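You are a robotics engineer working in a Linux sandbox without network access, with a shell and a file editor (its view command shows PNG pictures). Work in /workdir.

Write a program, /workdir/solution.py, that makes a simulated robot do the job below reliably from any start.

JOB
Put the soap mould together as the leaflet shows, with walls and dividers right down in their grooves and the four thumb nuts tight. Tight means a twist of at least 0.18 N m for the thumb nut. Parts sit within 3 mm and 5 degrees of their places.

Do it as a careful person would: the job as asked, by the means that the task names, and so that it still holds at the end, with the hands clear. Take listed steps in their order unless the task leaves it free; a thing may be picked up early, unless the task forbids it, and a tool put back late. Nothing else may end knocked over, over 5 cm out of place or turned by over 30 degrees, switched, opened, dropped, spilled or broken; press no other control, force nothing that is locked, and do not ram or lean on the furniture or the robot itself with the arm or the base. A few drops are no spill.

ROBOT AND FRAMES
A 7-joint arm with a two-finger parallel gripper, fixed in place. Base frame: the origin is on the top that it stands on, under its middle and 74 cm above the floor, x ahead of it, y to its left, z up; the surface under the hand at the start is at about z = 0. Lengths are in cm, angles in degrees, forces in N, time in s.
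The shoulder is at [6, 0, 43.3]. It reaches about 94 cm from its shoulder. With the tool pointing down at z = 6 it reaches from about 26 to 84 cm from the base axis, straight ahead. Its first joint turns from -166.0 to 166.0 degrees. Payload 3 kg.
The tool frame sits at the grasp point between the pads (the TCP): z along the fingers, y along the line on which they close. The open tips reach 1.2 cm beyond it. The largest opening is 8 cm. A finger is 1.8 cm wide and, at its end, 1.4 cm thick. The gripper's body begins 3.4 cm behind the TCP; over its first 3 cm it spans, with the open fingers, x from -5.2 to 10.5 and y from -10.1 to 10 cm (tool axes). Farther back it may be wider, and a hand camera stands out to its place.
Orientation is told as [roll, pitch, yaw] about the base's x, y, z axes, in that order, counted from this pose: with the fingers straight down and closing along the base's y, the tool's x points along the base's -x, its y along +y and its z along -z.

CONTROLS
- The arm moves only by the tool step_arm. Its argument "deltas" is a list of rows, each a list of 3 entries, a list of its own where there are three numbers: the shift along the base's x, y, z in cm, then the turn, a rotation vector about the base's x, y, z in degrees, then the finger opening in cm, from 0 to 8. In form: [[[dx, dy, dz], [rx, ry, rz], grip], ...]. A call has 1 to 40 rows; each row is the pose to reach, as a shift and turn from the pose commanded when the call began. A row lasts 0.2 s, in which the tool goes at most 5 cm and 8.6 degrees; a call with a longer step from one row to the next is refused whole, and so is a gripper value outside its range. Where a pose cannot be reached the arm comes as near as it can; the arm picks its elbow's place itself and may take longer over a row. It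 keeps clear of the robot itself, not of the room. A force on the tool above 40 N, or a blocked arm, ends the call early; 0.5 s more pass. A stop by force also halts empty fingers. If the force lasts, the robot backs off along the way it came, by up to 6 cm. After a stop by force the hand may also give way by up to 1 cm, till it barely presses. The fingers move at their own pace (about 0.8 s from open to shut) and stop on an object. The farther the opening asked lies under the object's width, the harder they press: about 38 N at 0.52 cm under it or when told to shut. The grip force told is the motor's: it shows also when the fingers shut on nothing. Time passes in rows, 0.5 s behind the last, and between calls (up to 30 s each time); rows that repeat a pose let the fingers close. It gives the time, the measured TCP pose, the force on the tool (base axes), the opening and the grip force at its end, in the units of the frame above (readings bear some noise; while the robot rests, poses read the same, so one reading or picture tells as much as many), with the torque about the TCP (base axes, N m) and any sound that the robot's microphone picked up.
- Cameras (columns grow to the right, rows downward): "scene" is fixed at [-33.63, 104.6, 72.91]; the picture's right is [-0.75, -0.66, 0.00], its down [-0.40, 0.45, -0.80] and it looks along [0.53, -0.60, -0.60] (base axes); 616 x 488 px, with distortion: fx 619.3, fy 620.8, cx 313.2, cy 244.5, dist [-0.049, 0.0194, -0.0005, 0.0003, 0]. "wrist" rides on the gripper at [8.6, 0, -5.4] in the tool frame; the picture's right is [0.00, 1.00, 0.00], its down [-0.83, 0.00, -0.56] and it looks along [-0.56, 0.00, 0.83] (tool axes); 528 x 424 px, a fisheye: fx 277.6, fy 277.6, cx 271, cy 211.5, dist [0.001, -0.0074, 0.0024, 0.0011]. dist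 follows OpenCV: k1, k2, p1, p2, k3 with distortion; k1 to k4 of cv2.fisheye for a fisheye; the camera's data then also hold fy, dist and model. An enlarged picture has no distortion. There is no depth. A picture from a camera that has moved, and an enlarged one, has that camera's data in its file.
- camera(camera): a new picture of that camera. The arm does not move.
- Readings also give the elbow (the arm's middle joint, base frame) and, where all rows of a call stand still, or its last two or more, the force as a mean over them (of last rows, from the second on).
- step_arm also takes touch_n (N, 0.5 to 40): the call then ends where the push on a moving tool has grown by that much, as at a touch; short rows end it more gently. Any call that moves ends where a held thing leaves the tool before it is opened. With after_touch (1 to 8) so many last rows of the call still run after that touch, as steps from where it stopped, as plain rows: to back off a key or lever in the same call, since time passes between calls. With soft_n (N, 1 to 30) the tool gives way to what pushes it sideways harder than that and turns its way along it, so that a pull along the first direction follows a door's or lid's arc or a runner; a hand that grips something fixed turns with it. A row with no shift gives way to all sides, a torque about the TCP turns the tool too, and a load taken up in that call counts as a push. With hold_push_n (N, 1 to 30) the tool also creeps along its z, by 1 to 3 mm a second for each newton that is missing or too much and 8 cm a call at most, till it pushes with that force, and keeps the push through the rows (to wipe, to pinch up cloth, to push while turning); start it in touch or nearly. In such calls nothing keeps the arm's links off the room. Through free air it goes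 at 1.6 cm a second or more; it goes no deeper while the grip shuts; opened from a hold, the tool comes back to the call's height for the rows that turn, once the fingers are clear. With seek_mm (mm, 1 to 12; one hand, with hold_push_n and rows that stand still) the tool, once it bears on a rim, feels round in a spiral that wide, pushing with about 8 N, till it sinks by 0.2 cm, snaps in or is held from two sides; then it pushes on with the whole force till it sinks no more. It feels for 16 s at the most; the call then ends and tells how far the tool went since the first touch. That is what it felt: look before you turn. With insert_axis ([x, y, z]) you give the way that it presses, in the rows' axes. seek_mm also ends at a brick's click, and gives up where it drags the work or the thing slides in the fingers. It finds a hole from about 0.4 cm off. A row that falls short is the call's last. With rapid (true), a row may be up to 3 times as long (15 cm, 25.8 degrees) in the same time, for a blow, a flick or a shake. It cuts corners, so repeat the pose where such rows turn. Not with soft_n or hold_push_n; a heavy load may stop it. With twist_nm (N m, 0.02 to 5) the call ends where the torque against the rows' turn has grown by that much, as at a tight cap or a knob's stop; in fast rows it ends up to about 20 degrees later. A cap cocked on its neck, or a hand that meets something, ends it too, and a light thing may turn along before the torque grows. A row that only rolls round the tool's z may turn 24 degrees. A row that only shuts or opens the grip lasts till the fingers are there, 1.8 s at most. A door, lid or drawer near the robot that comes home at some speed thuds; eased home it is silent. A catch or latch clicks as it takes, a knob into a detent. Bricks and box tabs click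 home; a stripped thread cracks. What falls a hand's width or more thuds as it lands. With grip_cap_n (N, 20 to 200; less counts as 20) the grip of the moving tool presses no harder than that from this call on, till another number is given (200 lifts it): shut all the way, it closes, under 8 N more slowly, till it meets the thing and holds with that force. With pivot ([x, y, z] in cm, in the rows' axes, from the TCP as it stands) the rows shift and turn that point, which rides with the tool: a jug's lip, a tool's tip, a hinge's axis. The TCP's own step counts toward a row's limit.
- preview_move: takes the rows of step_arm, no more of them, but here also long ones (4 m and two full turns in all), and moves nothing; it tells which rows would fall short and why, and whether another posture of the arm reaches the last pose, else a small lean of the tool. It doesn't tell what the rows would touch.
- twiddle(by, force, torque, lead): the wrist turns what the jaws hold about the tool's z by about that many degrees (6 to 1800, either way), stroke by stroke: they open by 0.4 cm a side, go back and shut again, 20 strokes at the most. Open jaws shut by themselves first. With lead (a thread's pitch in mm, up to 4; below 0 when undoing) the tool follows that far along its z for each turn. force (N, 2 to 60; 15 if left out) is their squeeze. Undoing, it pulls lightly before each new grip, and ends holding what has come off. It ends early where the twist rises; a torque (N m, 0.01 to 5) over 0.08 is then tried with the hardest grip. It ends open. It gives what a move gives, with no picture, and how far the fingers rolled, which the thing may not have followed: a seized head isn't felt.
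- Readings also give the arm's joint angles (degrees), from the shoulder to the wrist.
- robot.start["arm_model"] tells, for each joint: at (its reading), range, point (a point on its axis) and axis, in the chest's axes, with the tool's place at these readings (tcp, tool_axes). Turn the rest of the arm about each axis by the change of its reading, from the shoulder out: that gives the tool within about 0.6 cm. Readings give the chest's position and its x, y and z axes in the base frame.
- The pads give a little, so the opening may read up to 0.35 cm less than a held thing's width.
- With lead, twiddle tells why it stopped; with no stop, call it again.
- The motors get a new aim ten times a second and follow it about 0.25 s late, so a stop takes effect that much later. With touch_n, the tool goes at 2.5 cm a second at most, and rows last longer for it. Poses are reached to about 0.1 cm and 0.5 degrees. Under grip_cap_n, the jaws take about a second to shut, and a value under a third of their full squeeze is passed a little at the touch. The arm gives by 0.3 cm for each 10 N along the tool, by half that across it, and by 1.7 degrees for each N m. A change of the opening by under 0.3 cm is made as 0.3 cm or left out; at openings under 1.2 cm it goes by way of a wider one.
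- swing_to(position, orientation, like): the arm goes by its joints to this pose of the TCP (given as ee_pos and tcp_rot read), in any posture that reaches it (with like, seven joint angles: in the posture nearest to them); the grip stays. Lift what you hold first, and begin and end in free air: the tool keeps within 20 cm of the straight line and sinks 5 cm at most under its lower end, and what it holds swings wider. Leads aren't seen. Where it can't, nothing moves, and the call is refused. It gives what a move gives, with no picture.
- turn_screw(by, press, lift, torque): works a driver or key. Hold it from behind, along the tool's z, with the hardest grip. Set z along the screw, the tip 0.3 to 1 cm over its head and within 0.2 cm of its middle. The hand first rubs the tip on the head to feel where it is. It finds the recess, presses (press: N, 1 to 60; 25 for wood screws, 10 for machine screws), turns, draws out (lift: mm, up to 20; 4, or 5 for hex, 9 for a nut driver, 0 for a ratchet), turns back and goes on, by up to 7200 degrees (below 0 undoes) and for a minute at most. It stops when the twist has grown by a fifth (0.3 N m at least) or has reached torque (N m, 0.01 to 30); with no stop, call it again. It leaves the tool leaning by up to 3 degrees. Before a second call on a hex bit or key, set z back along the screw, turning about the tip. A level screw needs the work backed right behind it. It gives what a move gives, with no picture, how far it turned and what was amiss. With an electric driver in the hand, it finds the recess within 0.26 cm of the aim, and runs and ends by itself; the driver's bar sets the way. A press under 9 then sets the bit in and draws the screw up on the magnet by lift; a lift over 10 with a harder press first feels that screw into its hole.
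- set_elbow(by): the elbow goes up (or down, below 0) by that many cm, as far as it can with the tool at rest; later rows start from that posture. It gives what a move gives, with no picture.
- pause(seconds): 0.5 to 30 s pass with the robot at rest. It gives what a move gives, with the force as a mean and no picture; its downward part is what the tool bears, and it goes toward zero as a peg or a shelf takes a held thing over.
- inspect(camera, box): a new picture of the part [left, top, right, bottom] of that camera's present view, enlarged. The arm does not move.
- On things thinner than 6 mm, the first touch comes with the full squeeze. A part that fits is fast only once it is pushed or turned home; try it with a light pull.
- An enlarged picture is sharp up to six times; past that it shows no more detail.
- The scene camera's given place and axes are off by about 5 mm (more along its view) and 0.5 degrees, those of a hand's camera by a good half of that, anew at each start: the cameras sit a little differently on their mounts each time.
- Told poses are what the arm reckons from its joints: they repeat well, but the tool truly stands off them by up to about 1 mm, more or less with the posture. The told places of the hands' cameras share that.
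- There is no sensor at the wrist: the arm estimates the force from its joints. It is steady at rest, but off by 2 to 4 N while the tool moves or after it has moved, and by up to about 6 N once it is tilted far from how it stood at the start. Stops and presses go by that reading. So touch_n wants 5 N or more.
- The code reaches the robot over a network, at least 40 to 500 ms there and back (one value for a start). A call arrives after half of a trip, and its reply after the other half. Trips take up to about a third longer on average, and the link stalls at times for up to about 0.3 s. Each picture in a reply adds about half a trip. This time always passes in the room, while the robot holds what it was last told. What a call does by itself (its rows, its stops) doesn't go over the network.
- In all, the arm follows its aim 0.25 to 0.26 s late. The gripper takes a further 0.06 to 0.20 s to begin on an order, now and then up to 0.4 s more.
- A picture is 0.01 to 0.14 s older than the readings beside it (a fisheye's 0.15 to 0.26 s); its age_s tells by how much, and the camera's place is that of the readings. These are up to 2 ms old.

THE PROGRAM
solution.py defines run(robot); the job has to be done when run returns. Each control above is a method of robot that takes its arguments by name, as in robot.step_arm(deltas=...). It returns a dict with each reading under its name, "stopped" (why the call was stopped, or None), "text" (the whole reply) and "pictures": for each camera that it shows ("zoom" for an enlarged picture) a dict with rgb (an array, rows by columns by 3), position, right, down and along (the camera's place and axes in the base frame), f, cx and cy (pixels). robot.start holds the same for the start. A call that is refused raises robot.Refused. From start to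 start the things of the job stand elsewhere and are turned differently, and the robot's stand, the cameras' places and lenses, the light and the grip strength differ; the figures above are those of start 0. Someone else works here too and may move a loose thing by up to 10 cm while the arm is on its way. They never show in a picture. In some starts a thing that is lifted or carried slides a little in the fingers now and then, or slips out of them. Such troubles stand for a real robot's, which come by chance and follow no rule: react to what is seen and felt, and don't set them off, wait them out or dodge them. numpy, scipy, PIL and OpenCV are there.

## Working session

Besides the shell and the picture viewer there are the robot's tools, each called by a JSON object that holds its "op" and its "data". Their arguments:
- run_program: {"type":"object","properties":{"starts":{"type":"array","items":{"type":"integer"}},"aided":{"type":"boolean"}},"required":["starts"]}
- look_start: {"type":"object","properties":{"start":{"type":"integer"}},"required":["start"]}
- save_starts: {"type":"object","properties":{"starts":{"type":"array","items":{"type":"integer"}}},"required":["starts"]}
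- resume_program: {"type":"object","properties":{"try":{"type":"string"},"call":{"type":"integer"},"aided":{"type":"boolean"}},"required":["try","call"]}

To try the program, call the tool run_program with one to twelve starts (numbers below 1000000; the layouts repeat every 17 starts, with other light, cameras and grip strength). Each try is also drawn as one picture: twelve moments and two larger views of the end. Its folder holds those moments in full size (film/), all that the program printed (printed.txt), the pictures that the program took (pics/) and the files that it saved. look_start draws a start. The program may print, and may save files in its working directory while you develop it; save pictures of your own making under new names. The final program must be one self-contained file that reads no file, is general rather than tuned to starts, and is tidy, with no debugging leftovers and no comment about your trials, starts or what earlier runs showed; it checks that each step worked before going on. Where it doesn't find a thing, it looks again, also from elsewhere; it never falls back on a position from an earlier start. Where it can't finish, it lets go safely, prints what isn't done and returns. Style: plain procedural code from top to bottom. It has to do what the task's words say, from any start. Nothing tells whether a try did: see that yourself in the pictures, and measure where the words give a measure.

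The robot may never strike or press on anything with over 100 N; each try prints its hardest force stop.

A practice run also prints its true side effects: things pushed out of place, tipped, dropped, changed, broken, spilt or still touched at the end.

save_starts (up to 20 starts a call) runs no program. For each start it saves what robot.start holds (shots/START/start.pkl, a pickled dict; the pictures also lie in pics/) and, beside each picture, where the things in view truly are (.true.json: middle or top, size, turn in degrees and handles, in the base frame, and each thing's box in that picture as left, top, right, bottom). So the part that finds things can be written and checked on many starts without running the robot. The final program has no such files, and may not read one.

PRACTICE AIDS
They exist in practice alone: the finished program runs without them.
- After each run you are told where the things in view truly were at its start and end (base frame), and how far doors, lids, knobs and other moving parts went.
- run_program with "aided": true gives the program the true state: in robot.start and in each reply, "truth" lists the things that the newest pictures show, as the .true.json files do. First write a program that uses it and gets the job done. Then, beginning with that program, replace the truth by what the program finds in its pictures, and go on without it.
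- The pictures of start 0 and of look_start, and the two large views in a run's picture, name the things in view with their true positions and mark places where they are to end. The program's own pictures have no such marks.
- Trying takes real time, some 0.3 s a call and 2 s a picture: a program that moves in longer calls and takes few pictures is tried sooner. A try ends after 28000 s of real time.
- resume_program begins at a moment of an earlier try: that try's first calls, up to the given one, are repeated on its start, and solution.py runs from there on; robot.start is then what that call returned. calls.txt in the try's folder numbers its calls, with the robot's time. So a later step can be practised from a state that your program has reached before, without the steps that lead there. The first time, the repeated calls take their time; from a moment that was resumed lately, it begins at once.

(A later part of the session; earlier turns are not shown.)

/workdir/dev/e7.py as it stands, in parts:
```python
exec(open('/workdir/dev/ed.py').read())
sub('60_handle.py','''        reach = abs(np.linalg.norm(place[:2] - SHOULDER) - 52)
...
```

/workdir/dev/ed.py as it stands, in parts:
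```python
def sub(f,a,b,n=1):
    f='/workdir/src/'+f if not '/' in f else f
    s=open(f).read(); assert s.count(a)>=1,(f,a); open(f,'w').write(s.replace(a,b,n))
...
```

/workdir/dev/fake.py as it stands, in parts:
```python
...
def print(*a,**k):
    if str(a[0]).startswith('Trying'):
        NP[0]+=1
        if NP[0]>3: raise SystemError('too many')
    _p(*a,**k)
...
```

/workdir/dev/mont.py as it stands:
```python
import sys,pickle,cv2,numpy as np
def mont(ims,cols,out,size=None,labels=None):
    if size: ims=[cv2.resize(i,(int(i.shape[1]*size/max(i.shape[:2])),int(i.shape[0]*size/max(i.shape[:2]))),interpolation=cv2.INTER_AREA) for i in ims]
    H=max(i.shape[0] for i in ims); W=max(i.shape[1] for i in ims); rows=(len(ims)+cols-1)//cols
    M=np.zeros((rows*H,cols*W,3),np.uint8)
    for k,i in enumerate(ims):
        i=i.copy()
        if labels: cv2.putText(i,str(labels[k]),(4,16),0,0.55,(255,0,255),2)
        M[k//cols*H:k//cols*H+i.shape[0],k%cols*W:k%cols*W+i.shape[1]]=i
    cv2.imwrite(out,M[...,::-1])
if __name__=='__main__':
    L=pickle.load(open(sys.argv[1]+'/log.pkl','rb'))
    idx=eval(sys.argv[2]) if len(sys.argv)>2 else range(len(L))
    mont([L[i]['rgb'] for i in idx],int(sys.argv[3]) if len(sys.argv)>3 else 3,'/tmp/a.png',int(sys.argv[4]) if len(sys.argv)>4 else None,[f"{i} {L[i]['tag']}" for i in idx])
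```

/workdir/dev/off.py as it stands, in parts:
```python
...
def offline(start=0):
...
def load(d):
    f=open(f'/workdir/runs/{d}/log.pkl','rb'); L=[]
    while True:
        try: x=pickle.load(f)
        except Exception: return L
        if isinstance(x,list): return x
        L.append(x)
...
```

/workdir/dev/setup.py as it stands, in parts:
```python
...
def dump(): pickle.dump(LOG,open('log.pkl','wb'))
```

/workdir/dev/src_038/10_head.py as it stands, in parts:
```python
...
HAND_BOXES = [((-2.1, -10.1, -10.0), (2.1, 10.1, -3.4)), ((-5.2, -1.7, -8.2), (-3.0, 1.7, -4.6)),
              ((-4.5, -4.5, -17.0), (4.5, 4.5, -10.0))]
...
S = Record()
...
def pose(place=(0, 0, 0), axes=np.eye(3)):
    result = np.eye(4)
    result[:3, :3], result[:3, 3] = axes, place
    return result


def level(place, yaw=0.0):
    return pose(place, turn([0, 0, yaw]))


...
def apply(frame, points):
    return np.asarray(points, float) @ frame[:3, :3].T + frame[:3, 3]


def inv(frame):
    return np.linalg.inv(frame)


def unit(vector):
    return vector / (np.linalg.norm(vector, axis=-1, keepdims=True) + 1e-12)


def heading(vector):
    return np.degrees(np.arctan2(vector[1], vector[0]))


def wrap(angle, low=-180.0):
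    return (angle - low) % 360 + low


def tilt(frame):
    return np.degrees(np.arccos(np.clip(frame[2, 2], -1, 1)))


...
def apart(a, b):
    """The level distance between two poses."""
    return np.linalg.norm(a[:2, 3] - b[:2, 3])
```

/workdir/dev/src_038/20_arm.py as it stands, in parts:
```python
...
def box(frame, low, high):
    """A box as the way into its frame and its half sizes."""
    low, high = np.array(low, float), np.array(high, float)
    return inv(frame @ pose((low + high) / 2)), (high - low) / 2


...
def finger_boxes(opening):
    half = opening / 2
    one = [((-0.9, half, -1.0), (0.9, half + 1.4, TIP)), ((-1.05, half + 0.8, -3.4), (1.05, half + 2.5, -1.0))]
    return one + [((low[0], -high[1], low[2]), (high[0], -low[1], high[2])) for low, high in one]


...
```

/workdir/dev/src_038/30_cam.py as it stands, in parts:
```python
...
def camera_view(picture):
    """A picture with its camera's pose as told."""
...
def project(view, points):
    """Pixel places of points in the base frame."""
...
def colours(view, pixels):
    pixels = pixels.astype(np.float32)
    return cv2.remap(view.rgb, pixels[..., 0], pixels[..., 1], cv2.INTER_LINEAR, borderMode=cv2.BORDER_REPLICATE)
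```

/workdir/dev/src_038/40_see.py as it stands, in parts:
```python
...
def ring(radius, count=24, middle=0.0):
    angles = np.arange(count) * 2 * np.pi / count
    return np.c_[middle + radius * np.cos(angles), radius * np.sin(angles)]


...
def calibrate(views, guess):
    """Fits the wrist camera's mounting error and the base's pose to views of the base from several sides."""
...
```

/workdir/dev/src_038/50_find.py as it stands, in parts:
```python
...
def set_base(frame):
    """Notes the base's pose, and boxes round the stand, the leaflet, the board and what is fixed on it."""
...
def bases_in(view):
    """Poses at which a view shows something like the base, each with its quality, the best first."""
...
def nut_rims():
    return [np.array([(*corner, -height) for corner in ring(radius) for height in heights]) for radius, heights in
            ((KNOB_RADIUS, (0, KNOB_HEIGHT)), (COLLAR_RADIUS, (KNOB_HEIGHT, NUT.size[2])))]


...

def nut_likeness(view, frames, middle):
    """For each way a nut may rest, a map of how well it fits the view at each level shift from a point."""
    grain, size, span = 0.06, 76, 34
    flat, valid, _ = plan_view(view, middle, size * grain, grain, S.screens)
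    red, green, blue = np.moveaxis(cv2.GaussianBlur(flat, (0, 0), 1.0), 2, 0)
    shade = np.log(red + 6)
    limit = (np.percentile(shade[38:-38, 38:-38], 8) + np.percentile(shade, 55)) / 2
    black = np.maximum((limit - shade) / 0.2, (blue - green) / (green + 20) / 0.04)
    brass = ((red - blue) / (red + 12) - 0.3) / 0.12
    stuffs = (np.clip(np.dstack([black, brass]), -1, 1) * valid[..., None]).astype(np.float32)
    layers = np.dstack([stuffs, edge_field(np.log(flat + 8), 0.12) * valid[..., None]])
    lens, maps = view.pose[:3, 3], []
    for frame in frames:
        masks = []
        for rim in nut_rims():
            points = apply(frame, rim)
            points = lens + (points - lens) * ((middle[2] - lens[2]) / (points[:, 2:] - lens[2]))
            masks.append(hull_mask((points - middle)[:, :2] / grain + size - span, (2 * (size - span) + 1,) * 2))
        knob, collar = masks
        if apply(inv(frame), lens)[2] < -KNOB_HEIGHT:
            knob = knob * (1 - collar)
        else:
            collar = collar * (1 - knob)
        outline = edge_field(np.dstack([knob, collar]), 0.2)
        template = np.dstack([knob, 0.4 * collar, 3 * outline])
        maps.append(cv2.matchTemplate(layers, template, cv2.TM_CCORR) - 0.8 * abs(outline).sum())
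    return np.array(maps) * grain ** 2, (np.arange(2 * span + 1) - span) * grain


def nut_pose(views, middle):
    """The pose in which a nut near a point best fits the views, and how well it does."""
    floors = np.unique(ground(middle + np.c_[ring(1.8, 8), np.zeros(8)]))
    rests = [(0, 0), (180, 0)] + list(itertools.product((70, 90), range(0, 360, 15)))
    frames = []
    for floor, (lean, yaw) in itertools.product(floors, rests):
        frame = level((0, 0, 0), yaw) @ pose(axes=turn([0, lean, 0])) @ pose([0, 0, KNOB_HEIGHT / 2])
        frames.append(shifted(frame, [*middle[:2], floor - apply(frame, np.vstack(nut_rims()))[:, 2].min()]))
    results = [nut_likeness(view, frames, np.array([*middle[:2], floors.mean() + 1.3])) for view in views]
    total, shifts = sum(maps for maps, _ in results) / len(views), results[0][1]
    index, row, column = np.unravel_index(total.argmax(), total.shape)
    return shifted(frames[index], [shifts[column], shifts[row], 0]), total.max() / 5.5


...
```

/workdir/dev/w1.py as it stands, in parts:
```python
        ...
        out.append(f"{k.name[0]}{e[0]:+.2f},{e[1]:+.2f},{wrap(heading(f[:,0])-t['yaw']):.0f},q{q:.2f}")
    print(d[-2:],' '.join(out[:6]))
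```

```bash
cd /workdir; cmp solution.py dev/final_038.py && cmp solution.py runs/038_start91/solution.py && echo same file; for d in runs/038_start*; do echo $d twiddles $(grep -c twiddle $d/calls.txt); done; ls runs/038_start91 runs/038_start91/film; awk '{print $1,$2,$4}' runs/038_start91/calls.txt | grep -E "twiddle|inspect" | tr '\n' ';'
```

```text
same file
runs/038_start83 twiddles 16
runs/038_start84 twiddles 16
runs/038_start85 twiddles 16
runs/038_start86 twiddles 16
runs/038_start87 twiddles 16
runs/038_start88 twiddles 16
runs/038_start89 twiddles 16
runs/038_start90 twiddles 16
runs/038_start91 twiddles 16
runs/038_start92 twiddles 16
runs/038_start93 twiddles 16
runs/038_start94 twiddles 16
runs/038_start91:
calls.txt
film
film.png
pics
printed.txt
solution.py

runs/038_start91/film:
00_0s.png
01_58s.png
02_109s.png
03_155s.png
04_241s.png
05_373s.png
06_573s.png
07_808s.png
08_1025s.png
09_1199s.png
10_1530s.png
11_1815s.png
376 581.6 inspect;380 587.2 inspect;384 592.2 inspect;388 597.2 inspect;392 602.6 inspect;413 701.9 twiddle;414 763.6 twiddle;415 808.2 twiddle;420 813.6 inspect;424 818.8 inspect;428 822.5 inspect;432 831.9 inspect;454 855.9 inspect;458 861.4 inspect;462 866.4 inspect;483 963.8 twiddle;484 1025.0 twiddle;485 1049.5 twiddle;490 1059.2 inspect;494 1067.0 inspect;504 1081.9 inspect;508 1087.5 inspect;554 1151.9 inspect;558 1157.2 inspect;625 1261.7 inspect;629 1267.0 inspect;633 1272.0 inspect;654 1366.9 twiddle;655 1427.5 twiddle;656 1452.7 twiddle;707 1522.3 inspect;711 1527.4 inspect;715 1531.1 inspect;719 1535.7 inspect;723 1541.7 inspect;744 1636.5 twiddle;745 1698.0 twiddle;746 1722.7 twiddle;753 1744.5 twiddle;760 1766.5 twiddle;767 1787.5 twiddle;774 1811.2 twiddle;
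```

View /workdir/runs/038_start91/film.png

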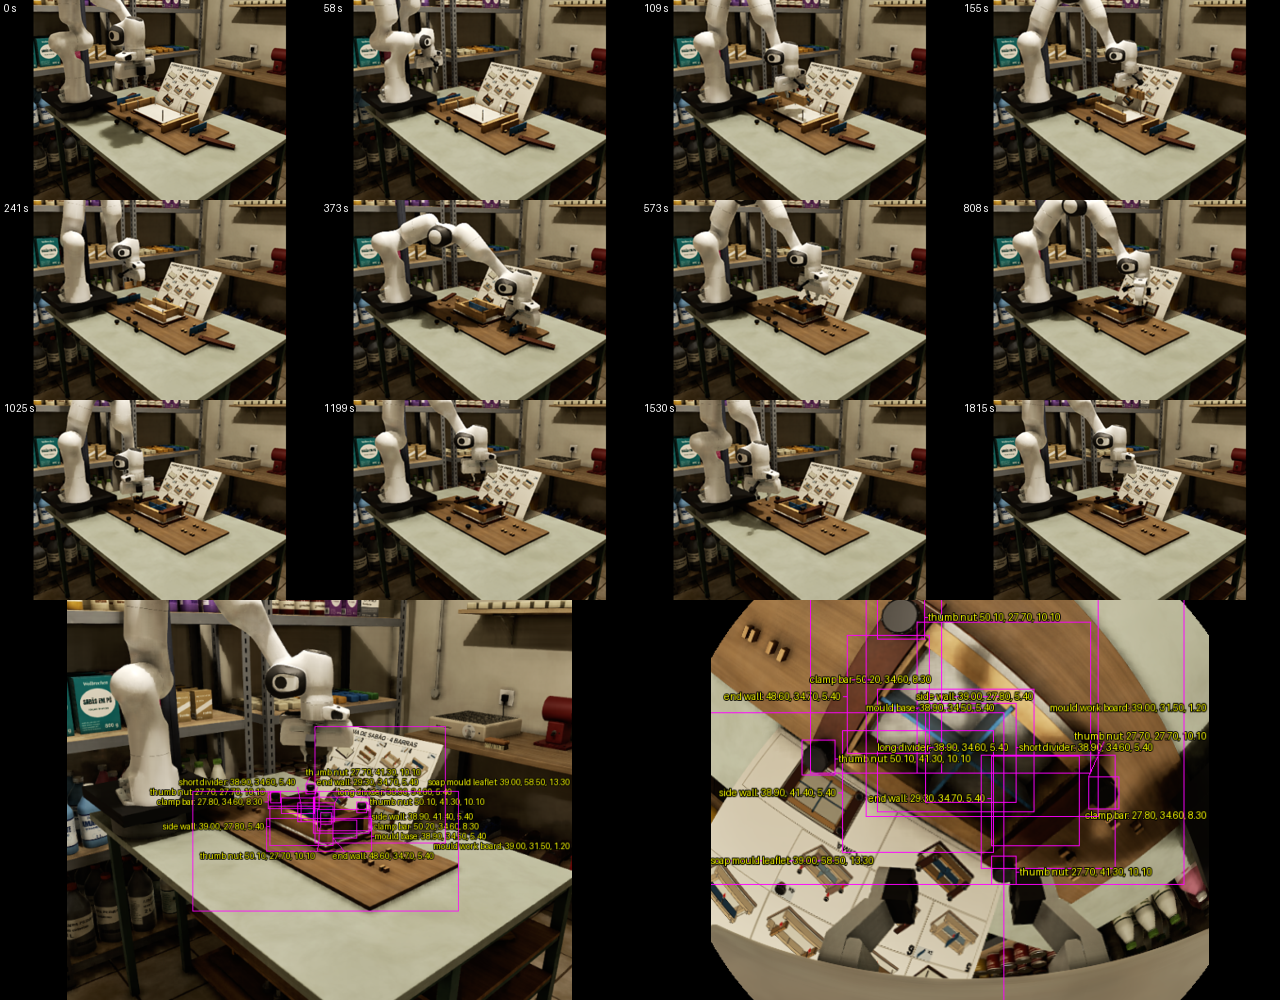

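```bash
cd /workdir; ls runs/038_start91/pics | grep zoom | grep png | tr '\n' ' '; python3 - <<'E'
import cv2,glob,numpy as np,json
ims=[]
for n in (376,380,384,388,420,424,428,432,454,458,490,494,504,508,554,558,625,629,707,711,715,719):
    f=glob.glob(f'/workdir/runs/038_start91/pics/{n:03d}_*.png')
    if not f: continue
    im=cv2.resize(cv2.imread(f[0]),(250,250)); cv2.putText(im,str(n),(4,20),0,.7,(0,255,255),2); ims.append(im)
while len(ims)%6: ims.append(np.zeros_like(ims[0]))
cv2.imwrite('/workdir/dev/o.png',np.vstack([np.hstack(ims[i:i+6]) for i in range(0,len(ims),6)]))
E
```

```text
426_zoom.png 430_zoom.png 434_zoom.png 438_zoom.png 442_zoom.png 475_zoom.png 479_zoom.png 483_zoom.png 487_zoom.png 510_zoom.png 514_zoom.png 518_zoom.png 549_zoom.png 553_zoom.png 564_zoom.png 568_zoom.png 619_zoom.png 623_zoom.png 696_zoom.png 701_zoom.png 705_zoom.png 786_zoom.png 790_zoom.png 795_zoom.png 799_zoom.png 803_zoom.png 
```

View /workdir/dev/o.png

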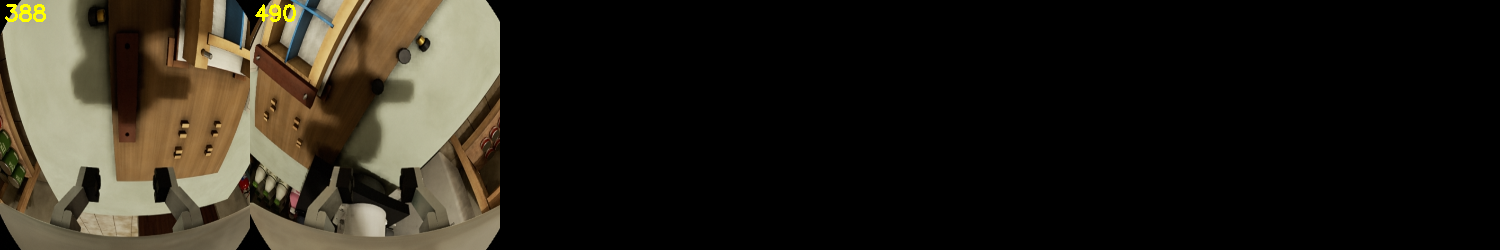

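```bash
cd /workdir; python3 - <<'E'
import cv2,glob,numpy as np,json
ims=[]
for f in sorted(glob.glob('/workdir/runs/038_start91/pics/*_zoom.png')):
    j=json.load(open(f[:-4]+'.json')); p=np.array(j['position']); a=np.array(j['along']); q=p+a*(2-p[2])/a[2]
    im=cv2.resize(cv2.imread(f),(230,230)); im=(255*(im/255.)**.6).astype(np.uint8)
    cv2.putText(im,f[-12:-9]+f' {q[0]:.0f},{q[1]:.0f}',(4,20),0,.6,(0,255,255),2); ims.append(im)
while len(ims)%7: ims.append(np.zeros_like(ims[0]))
cv2.imwrite('/workdir/dev/o.png',np.vstack([np.hstack(ims[i:i+7]) for i in range(0,len(ims),7)]))
E
```

```text
(no output)
```

View /workdir/dev/o.png

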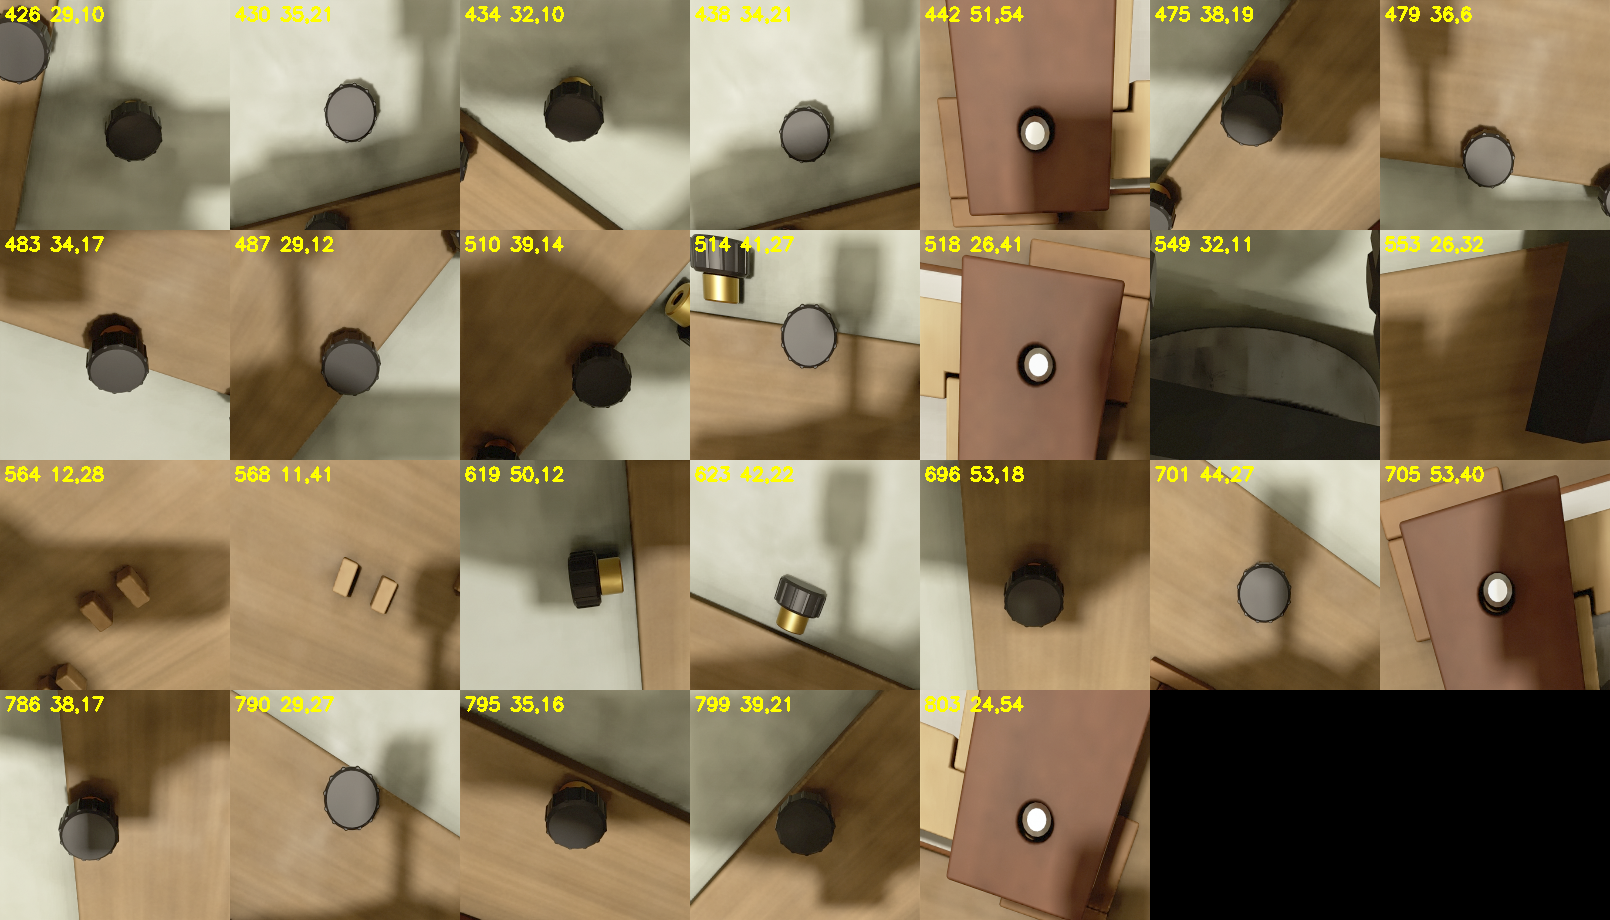

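```bash
cd /workdir; grep -h "located thumb nut" runs/031_start*/trace.txt runs/029_start*/trace.txt runs/030_start*/trace.txt 2>/dev/null | awk '{print $(NF-1)}' | sort -n | tr '\n' ' '; echo; cat runs/038_start91/pics/475_zoom.json | cut -c1-600; cat > dev/t_gloss.py <<'E'
exec(open('/workdir/dev/off.py').read())
import json
offline(0)
def pic(f):
    j=json.load(open(f[:-4]+'.json')); j['rgb']=cv2.imread(f)[...,::-1].copy(); return j
def wv(f):
    v=camera_view(pic(f)); v.pose=v.told@S.lens_error
    if 'zoom' in f:
        v.rgb=cv2.resize(v.rgb,None,fx=.5,fy=.5,interpolation=cv2.INTER_AREA); v.focal,v.centre=v.focal/2,v.centre/2-.25
    else:
        v.tool=v.told@inv(S.mount); v.hand=[box(v.tool,np.array(a)-.15,np.array(b)+.15) for a,b in finger_boxes(8)+HAND_BOXES[:1]]
    return v
def setup(d,base):
    S.lens_error=pose(); S.racks=[]; S.loose=[]; S.fitted=[]; set_base(base)
    fs=sorted(glob.glob(f'/workdir/runs/{d}/pics/*_wrist.png'))[1:10]
    fr,q=calibrate([wv(f) for f in fs],base); set_base(fr); return q
if __name__=='__main__':
    print(setup('038_start91',level((39,34.5,3.2),0)))
    P='/workdir/runs/038_start91/pics/%d_zoom.png'
    for a,b in ((426,430),(434,438),(475,479),(483,487),(510,514),(549,553),(564,568),(619,623),(696,701),(786,790),(795,799)):
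        vs=[wv(P%a),wv(P%b)]
        A=np.zeros((3,3)); B=np.zeros(3)
        for v in vs:
            d=v.pose[:3,:3]@unit(np.r_[(np.array(v.rgb.shape[1::-1])/2-v.centre)/v.focal,1]); M=np.eye(3)-np.outer(d,d); A+=M; B+=M@v.pose[:3,3]
        m=np.linalg.solve(A,B); fr,q=nut_pose(vs,np.r_[m[:2],2.0])
        print(a,m,fr[:3,3],round(tilt(fr)),round(q,2),[round(nut_pose([v],np.r_[m[:2],2.0])[1],2) for v in vs])
E
python3 dev/t_gloss.py
```

```text
-0.12 0.46 0.48 0.57 0.59 0.74 0.76 0.78 0.82 0.83 0.84 0.92 0.95 0.95 0.96 0.97 0.97 0.99 1.00 1.05 1.07 1.07 1.08 1.10 1.11 1.12 1.14 1.14 1.14 1.15 1.16 1.20 1.21 1.21 1.22 1.23 1.26 1.27 1.27 1.28 1.30 1.31 1.31 1.31 1.31 1.32 1.33 1.33 1.35 1.35 1.35 1.35 1.36 1.36 1.37 1.38 1.38 1.39 1.40 1.40 1.40 1.41 1.41 1.41 
{"position": [27.06, 11.19, 22.06], "right": [-0.602, 0.7985, -0.0008], "down": [0.6617, 0.4996, 0.5591], "along": [0.4468, 0.3361, -0.8291], "f": 1111.6, "cx": 277.4, "cy": 437.6, "age_s": 0.228}
0.9991967871485944
426 [31.88 10.89  0.66] [31.7  10.35  2.4 ] 0 0.62 [1.48, 0.72]
434 [31.63  9.81  2.54] [31.63 10.41  2.4 ] 0 1.03 [1.57, 0.8]
475 [35.16 17.58  0.59] [34.62 16.08  3.6 ] 0 0.73 [1.24, 0.44]
483 [34.84 16.31  1.87] [34.6  15.95  2.4 ] 0 0.57 [0.55, 1.04]
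510 [42.19 16.09  0.61] [42.37 15.19  3.6 ] 0 0.81 [1.55, 0.38]
549 [22.59 13.37 11.96] [21.12 15.26  1.62] 70 -0.22 [-0.21, -0.16]
564 [14.7  30.23  0.64] [13.42 30.11  2.47] 90 0.32 [0.59, 0.38]
619 [46.97 11.95  0.45] [46.79 12.04  1.27] 90 0.94 [1.04, 1.06]
696 [49.82 17.99  0.46] [49.52 18.23  3.6 ] 0 1.04 [1.53, 0.78]
786 [34.75 17.    0.55] [34.63 16.1   3.6 ] 0 0.6 [0.92, 0.63]
795 [34.54 16.01  1.88] [34.66 16.13  3.6 ] 0 1.27 [1.24, 1.41]
```

```bash
cd /workdir; cat > dev/t_gloss2.py <<'E'
exec(open('/workdir/dev/t_gloss.py').read().split("if __name__")[0])
from multiprocessing import Pool
cv2.setNumThreads(1)
def one(d):
    n=int(d.split('start')[1]); 
    P=f'/workdir/runs/{d}/pics/'
    S.lens_error=pose(); S.racks=[]; S.loose=[]; S.fitted=[]
    fs=sorted(glob.glob(P+'*_wrist.png'))
    g=max((b for f in fs[1:4] for b in bases_in(wv(f))),key=lambda b:b[0])[1]
    g=min([level((34.5,y,3.2),-90) for y in (31,36,41)]+[level((39,34.5,3.2),0)],key=lambda b:apart(b,g)+abs(wrap(2*(heading(b[:,0])-heading(g[:,0]))))/10)
    q=setup(d,g); v=wv(fs[3]); pts=apply(S.base,[[(u,w,0) for u in range(-8,9) for w in range(-5,6)]])
    white=np.median(colours(v,project(v,pts))[0],0)
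    zs=[wv(f) for f in sorted(glob.glob(P+'*_zoom.png'))]; zs=[z for z in zs if z.focal[0]<750]
    out=[]
    for vs in zip(zs[::2],zs[1::2]):
        ms=[]
        for v in vs:
            dd=v.pose[:3,:3]@unit(np.r_[(np.array(v.rgb.shape[1::-1])/2-v.centre)/v.focal,1]); ms.append(v.pose[:3,3]+dd*(2-v.pose[2,3])/dd[2])
        if np.linalg.norm(ms[0]-ms[1])>2.5: continue
        m=np.mean(ms,0); fr,qq=nut_pose(vs,m)
        tops=[np.median(colours(v,project(v,apply(fr,[[(*c,0) for c in ring(.6,12)]])))[0],0) for v in vs]
        out.append(dict(d=d,views=vs,m=m,fr=fr,q=qq,base=S.base,white=white,tops=tops))
    return q,out
ds=[f.split('/')[-1] for f in sorted(glob.glob('/workdir/runs/03[18]_start*'))]
with Pool(4) as p: R=p.map(one,ds)
t=lambda c:round(float((c[2]-c[1])/(c[1]+20)),3)
for d,(q,o) in zip(ds,R):
    br=max((c for x in o if tilt(x['fr'])<1 and x['q']>.5 for c in x['tops']),key=lambda c:c[1]) if o else np.zeros(3)
    print(d,round(q,2),'white',t(o[0]['white']) if o else None,'top',int(br[1]),t(br),[round(float(x['q']),2) for x in o])
pickle.dump([x for _,o in R for x in o],open('/workdir/dev/nutpairs.pkl','wb'))
E
nproc; timeout 560 python3 dev/t_gloss2.py
```

```text
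2
031_start70 1.0 white -0.176 top 46 -0.092 [1.35, 1.07]
031_start71 1.0 white -0.112 top 53 0.001 [1.41, 1.06]
031_start72 0.98 white -0.18 top 44 -0.076 [1.27, 0.77]
031_start73 1.0 white -0.153 top 90 -0.034 [1.31, 0.99, 0.61, 1.05]
031_start74 0.98 white -0.036 top 82 -0.061 [0.7, 0.92, 1.35]
031_start75 1.0 white -0.134 top 17 -0.1 [1.34, 1.36]
031_start76 1.0 white -0.171 top 65 -0.074 [1.28, 1.28, 0.48, 1.05]
031_start77 1.0 white -0.139 top 97 -0.032 [1.21, 0.84]
031_start78 0.98 white -0.186 top 42 -0.094 [1.36, 1.06, -0.0, 1.36]
031_start79 1.0 white -0.125 top 21 -0.081 [1.39, 1.12]
031_start80 1.0 white -0.097 top 17 -0.074 [1.36, 1.4]
031_start82 1.0 white -0.154 top 50 -0.05 [0.96, 0.98, 1.13, 1.38, 0.49, 0.99]
038_start83 0.99 white -0.102 top 84 0.035 [1.33, 1.23, 0.52, 0.56, 1.29]
038_start84 1.0 white -0.151 top 13 -0.105 [1.38, 0.23, 1.38, 0.65, 0.99, 1.01, 1.35]
038_start85 1.0 white -0.141 top 15 -0.057 [1.36, 1.23]
038_start86 0.95 white -0.154 top 9 -0.069 [1.38, 1.26]
038_start87 1.0 white -0.164 top 29 -0.083 [1.36, 1.09]
038_start88 1.0 white -0.145 top 93 -0.034 [1.32, 0.52, 1.05, 0.65]
038_start89 1.0 white -0.199 top 10 -0.127 [1.26, 1.31, 0.3]
038_start90 1.0 white -0.152 top 12 -0.098 [1.26, 1.31, 1.24]
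038_start91 1.0 white -0.074 top 87 -0.108 [0.7, 0.98, 0.17, 0.34, 0.94, 1.03, 0.83]
038_start92 1.0 white -0.147 top 91 -0.016 [1.33, 0.67, 1.14]
038_start93 0.99 white -0.2 top 66 -0.094 [1.39, 1.21, 0.98]
038_start94 1.0 white -0.161 top 80 -0.046 [1.23, 0.65, 1.22]
```

```bash
cd /workdir; python3 - <<'E'
s=open('/workdir/dev/t_gloss2.py').read()
s=s.replace("zs=[z for z in zs if z.focal[0]<750]","zs=[z for z in zs if (abs(abs(apply(inv(S.base),aimp(z,9.6))[:2])-[11.2,6.8])>1.5).any()]")
s=s.replace("def one(d):","def aimp(v,h):\n    dd=v.pose[:3,:3]@unit(np.r_[(np.array(v.rgb.shape[1::-1])/2-v.centre)/v.focal,1]); return v.pose[:3,3]+dd*(h-v.pose[2,3])/dd[2]\ndef one(d):")
s=s.replace("        if np.linalg.norm(ms[0]-ms[1])>2.5: continue\n        m=np.mean(ms,0);","        m=ms[0];")
s=s.replace("Pool(4)","Pool(2)").replace("print(d,round(q,2),'white',t(o[0]['white']) if o else None,'top',int(br[1]),t(br),","print(d[-2:],")
open('/workdir/dev/t_gloss2.py','w').write(s)
E
timeout 570 python3 dev/t_gloss2.py | tr '\n' ' '
```

```text
70 [1.34, 1.14, 0.98, 0.84] 71 [1.41, 1.15, 1.3, 1.06, 1.09] 72 [1.28, 1.3, 0.75, 1.4] 73 [1.32, 0.95, 1.41, 0.57, 1.07, 1.21] 74 [0.62, 0.82, 1.2, 1.36, 0.97, 1.2] 75 [1.32, 1.28, 1.36, 1.14] 76 [1.27, 1.26, 1.38, 0.46, 1.17, 0.78] 77 [1.21, 0.92, 0.81, 0.75] 78 [1.35, 1.32, 0.96, 1.14, 1.15, 1.3, -0.11, 1.35] 79 [1.45, 1.05, 1.11, 1.38] 80 [1.35, 1.26, 1.4, 1.37] 82 [0.98, 0.97, 1.14, 1.37, 1.22, 0.48, 0.99, 1.39, 1.3] 83 [1.32, 1.08, 1.26, 1.21, 1.18, 0.47, 0.58, 1.28] 84 [1.38, 1.37, 0.23, 1.37, 1.39, 1.29, 0.6, 0.98, 1.01, 1.34] 85 [1.36, 1.09, 1.05, 1.41] 86 [1.37, 1.27, 1.25, 1.27, 0.87] 87 [1.36, 1.17, 0.99, 0.82] 88 [1.33, 0.68, 1.18, 1.0, 0.59, 1.37] 89 [1.27, 1.38, 1.29, 0.63, 0.95] 90 [1.26, 1.4, 1.3, 1.22, 0.89] 91 [0.55, 0.88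, 0.55, 0.53, 0.93, -0.14, 0.3, 0.93, 0.98, 0.57, 1.27] 92 [1.31, 1.17, 0.64, 1.15, 1.11] 93 [1.37, 1.06, 1.22, 0.93, 0.83] 94 [1.24, 1.21, 0.63, 1.28, 0.94] 
```

```bash
cd /workdir; cat > dev/t_gloss3.py <<'E'
exec(open('/workdir/dev/t_gloss.py').read().split("if __name__")[0])
from multiprocessing import Pool
import re
cv2.setNumThreads(1)
D=pickle.load(open('/workdir/dev/nutpairs.pkl','rb'))
src=open('/workdir/src/50_find.py').read(); i=src.index('def nut_likeness'); body=src[i:src.index('def nut_pose')]
old="    stuffs = (np.clip"
V={'A':"    glare = np.minimum(-brass, (np.percentile(shade, 85) - 0.3 - shade) / 0.2)\n    black = np.maximum(black, np.minimum(glare, 0.2))\n",
   'B':"    black = np.maximum(black, np.minimum(-brass, -0.2))\n"}
def one(a):
    k,x=a; exec(body.replace(old,V[k]+old),globals()); S.racks=[]; set_base(x['base']); return nut_pose(x['views'],x['m'])
with Pool(2) as p: R={k:p.map(one,[(k,x) for x in D],chunksize=4) for k in V}
pickle.dump(R,open('/workdir/dev/nutres.pkl','wb'))
for n,x in enumerate(D):
    ch=[np.linalg.norm(R[k][n][0][:3,3]-x['fr'][:3,3])>.15 or abs(tilt(R[k][n][0])-tilt(x['fr']))>1 for k in V]
    if x['q']<.8 or any(ch): print(n,x['d'][-2:],x['fr'][:3,3].round(1),round(tilt(x['fr'])),round(x['q'],2),*[f"| {k} {R[k][n][1]:.2f} "+(f"{R[k][n][0][:3,3].round(1)} {tilt(R[k][n][0]):.0f}" if c else '') for k,c in zip(V,ch)])
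E
timeout 570 python3 dev/t_gloss3.py
```

```text
11 72 [21.8 42.   3.6] 0 0.75 | A 0.86  | B 0.98 
16 73 [13.6 33.   2.4] 0 0.57 | A 0.95  | B 0.79 
19 74 [31.7 10.4  2.4] 0 0.62 | A 1.09  | B 0.92 
32 76 [13.3 37.2  2.4] 0 0.46 | A 0.93  | B 0.78 
34 76 [21.7 43.4  3.6] 0 0.78 | A 1.07  | B 0.96 
38 77 [19.  30.5  3.6] 0 0.75 | A 0.85  | B 0.85 
45 78 [ 9.3 32.2  1.3] 90 -0.11 | A -0.00 [ 9.2 32.2  2.4] 0 | B 0.08 [ 8.4 36.3  2.4] 0
60 82 [13.9 39.2  2.4] 0 0.48 | A 0.55  | B 0.75 
69 83 [14.8 36.3  2.5] 90 0.47 | A 0.47  | B 0.47 
70 83 [15.8 34.7  2.5] 90 0.58 | A 0.58  | B 0.58 
74 84 [15.7 44.9  2.8] 70 0.23 | A 0.23  | B 0.23 
78 84 [23.6 42.4  1.2] 180 0.6 | A 0.72  | B 0.67 
96 88 [19.  39.4  3.6] 0 0.68 | A 1.00  | B 0.88 
99 88 [18.  33.8  3.6] 0 0.59 | A 0.91  | B 0.83 
104 89 [21.6 42.1  3.6] 0 0.63 | A 0.94  | B 0.86 
111 91 [31.6 10.3  2.4] 0 0.55 | A 1.02  | B 0.86 
113 91 [34.7 16.1  3.6] 0 0.55 | A 1.01  | B 0.84 
114 91 [34.6 16.   2.4] 0 0.53 | A 1.01 [34.8 16.1  3.6] 0 | B 0.76 [34.8 16.1  3.6] 0
116 91 [10.9  4.2  0. ] 180 -0.14 | A 0.01 [12.6  3.   1.6] 70 | B -0.08 
117 91 [13.4 30.1  2.5] 90 0.3 | A 0.30  | B 0.30 
120 91 [34.7 16.1  3.6] 0 0.57 | A 0.90  | B 0.72 
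124 92 [15.5 38.1  3.6] 0 0.64 | A 0.70  | B 0.80 
134 94 [18.3 46.9  3.6] 0 0.63 | A 0.95  | B 0.88 
```

```bash
cd /workdir; cat > dev/e8.py <<'E'
exec(open('/workdir/dev/ed.py').read())
sub('50_find.py','''    black = np.maximum((limit - shade) / 0.2, (blue - green) / (green + 20) / 0.04)
    brass = ((red - blue) / (red + 12) - 0.3) / 0.12
''','''    brass = ((red - blue) / (red + 12) - 0.3) / 0.12
    glare = np.minimum(-brass, np.clip((np.percentile(shade, 85) - 0.3 - shade) / 0.2, -0.2, 0.2))
    black = np.max([(limit - shade) / 0.2, (blue - green) / (green + 20) / 0.04, glare], axis=0)
''')
E
python3 dev/e8.py; cat > dev/t_gloss4.py <<'E'
exec(open('/workdir/dev/t_gloss.py').read().split("if __name__")[0])
from multiprocessing import Pool
cv2.setNumThreads(1)
D=pickle.load(open('/workdir/dev/nutpairs.pkl','rb'))
def one(x): S.racks=[]; set_base(x['base']); return nut_pose(x['views'],x['m'])
with Pool(2) as p: R=p.map(one,D,chunksize=4)
for n,(x,(f,q)) in enumerate(zip(D,R)):
    ch=np.linalg.norm(f[:3,3]-x['fr'][:3,3])>.1 or abs(tilt(f)-tilt(x['fr']))>1
    if q<.85 or ch: print(n,x['d'][-2:],x['fr'][:3,3].round(1),round(tilt(x['fr'])),round(x['q'],2),'->',round(q,2),(f[:3,3].round(1),round(tilt(f))) if ch else '')
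ims=[]
for n in (68,69,70,71,74,78):
    col=[]
    for v in D[n]['views']:
        im=(255*(v.rgb/255.)**.6).astype(np.uint8).copy()
        for q in project(v,apply(R[n][0],np.vstack(nut_rims()))): cv2.circle(im,(int(q[0]),int(q[1])),0,(0,255,0),-1)
        im=cv2.resize(im,(250,250)); cv2.putText(im,str(n),(4,20),0,.6,(255,255,0),2); col.append(im)
    ims.append(np.vstack(col))
cv2.imwrite('/workdir/dev/o.png',np.hstack(ims)[...,::-1])
E
timeout 570 python3 dev/t_gloss4.py
```

```text
45 78 [ 9.3 32.2  1.3] 90 -0.11 -> 0.11 (array([ 8.4, 36.3,  2.4]), 0)
60 82 [13.9 39.2  2.4] 0 0.48 -> 0.78 
69 83 [14.8 36.3  2.5] 90 0.47 -> 0.47 
70 83 [15.8 34.7  2.5] 90 0.58 -> 0.58 
74 84 [15.7 44.9  2.8] 70 0.23 -> 0.23 
78 84 [23.6 42.4  1.2] 180 0.6 -> 0.72 
114 91 [34.6 16.   2.4] 0 0.53 -> 1.01 (array([34.8, 16.1,  3.6]), 0)
116 91 [10.9  4.2  0. ] 180 -0.14 -> 0.01 (array([12.6,  3. ,  1.6]), 70)
117 91 [13.4 30.1  2.5] 90 0.3 -> 0.3 
124 92 [15.5 38.1  3.6] 0 0.64 -> 0.82 
```

View /workdir/dev/o.png

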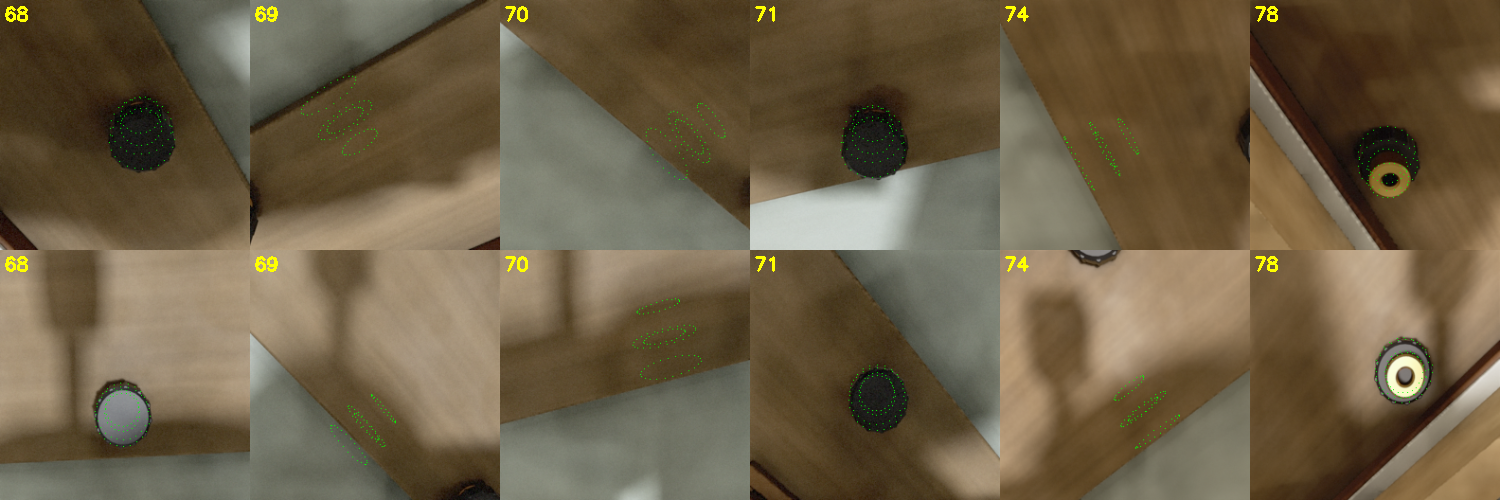

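```bash
cd /workdir; python3 dev/final.py; diff dev/final_038.py solution.py; cp -r src dev/src_039; cp solution.py dev/final_039.py; ls runs | grep -E "start(9[5-9]|10[0-9])$"
```

```text
1912 lines; long: []
unused top: ['run']
blank runs 0 ['s\n\ndef turn(vector):', 'e\n\ndef forward(joints):', 'g\n\ndef measured():', 's\n\ndef camera_view(picture):', 's\n\ndef prism_edges(corners, top, bottom, gap, closed=True):']
1083d1082
<     black = np.maximum((limit - shade) / 0.2, (blue - green) / (green + 20) / 0.04)
1084a1084,1085
>     glare = np.minimum(-brass, np.clip((np.percentile(shade, 85) - 0.3 - shade) / 0.2, -0.2, 0.2))
>     black = np.max([(limit - shade) / 0.2, (blue - green) / (green + 20) / 0.04, glare], axis=0)
```

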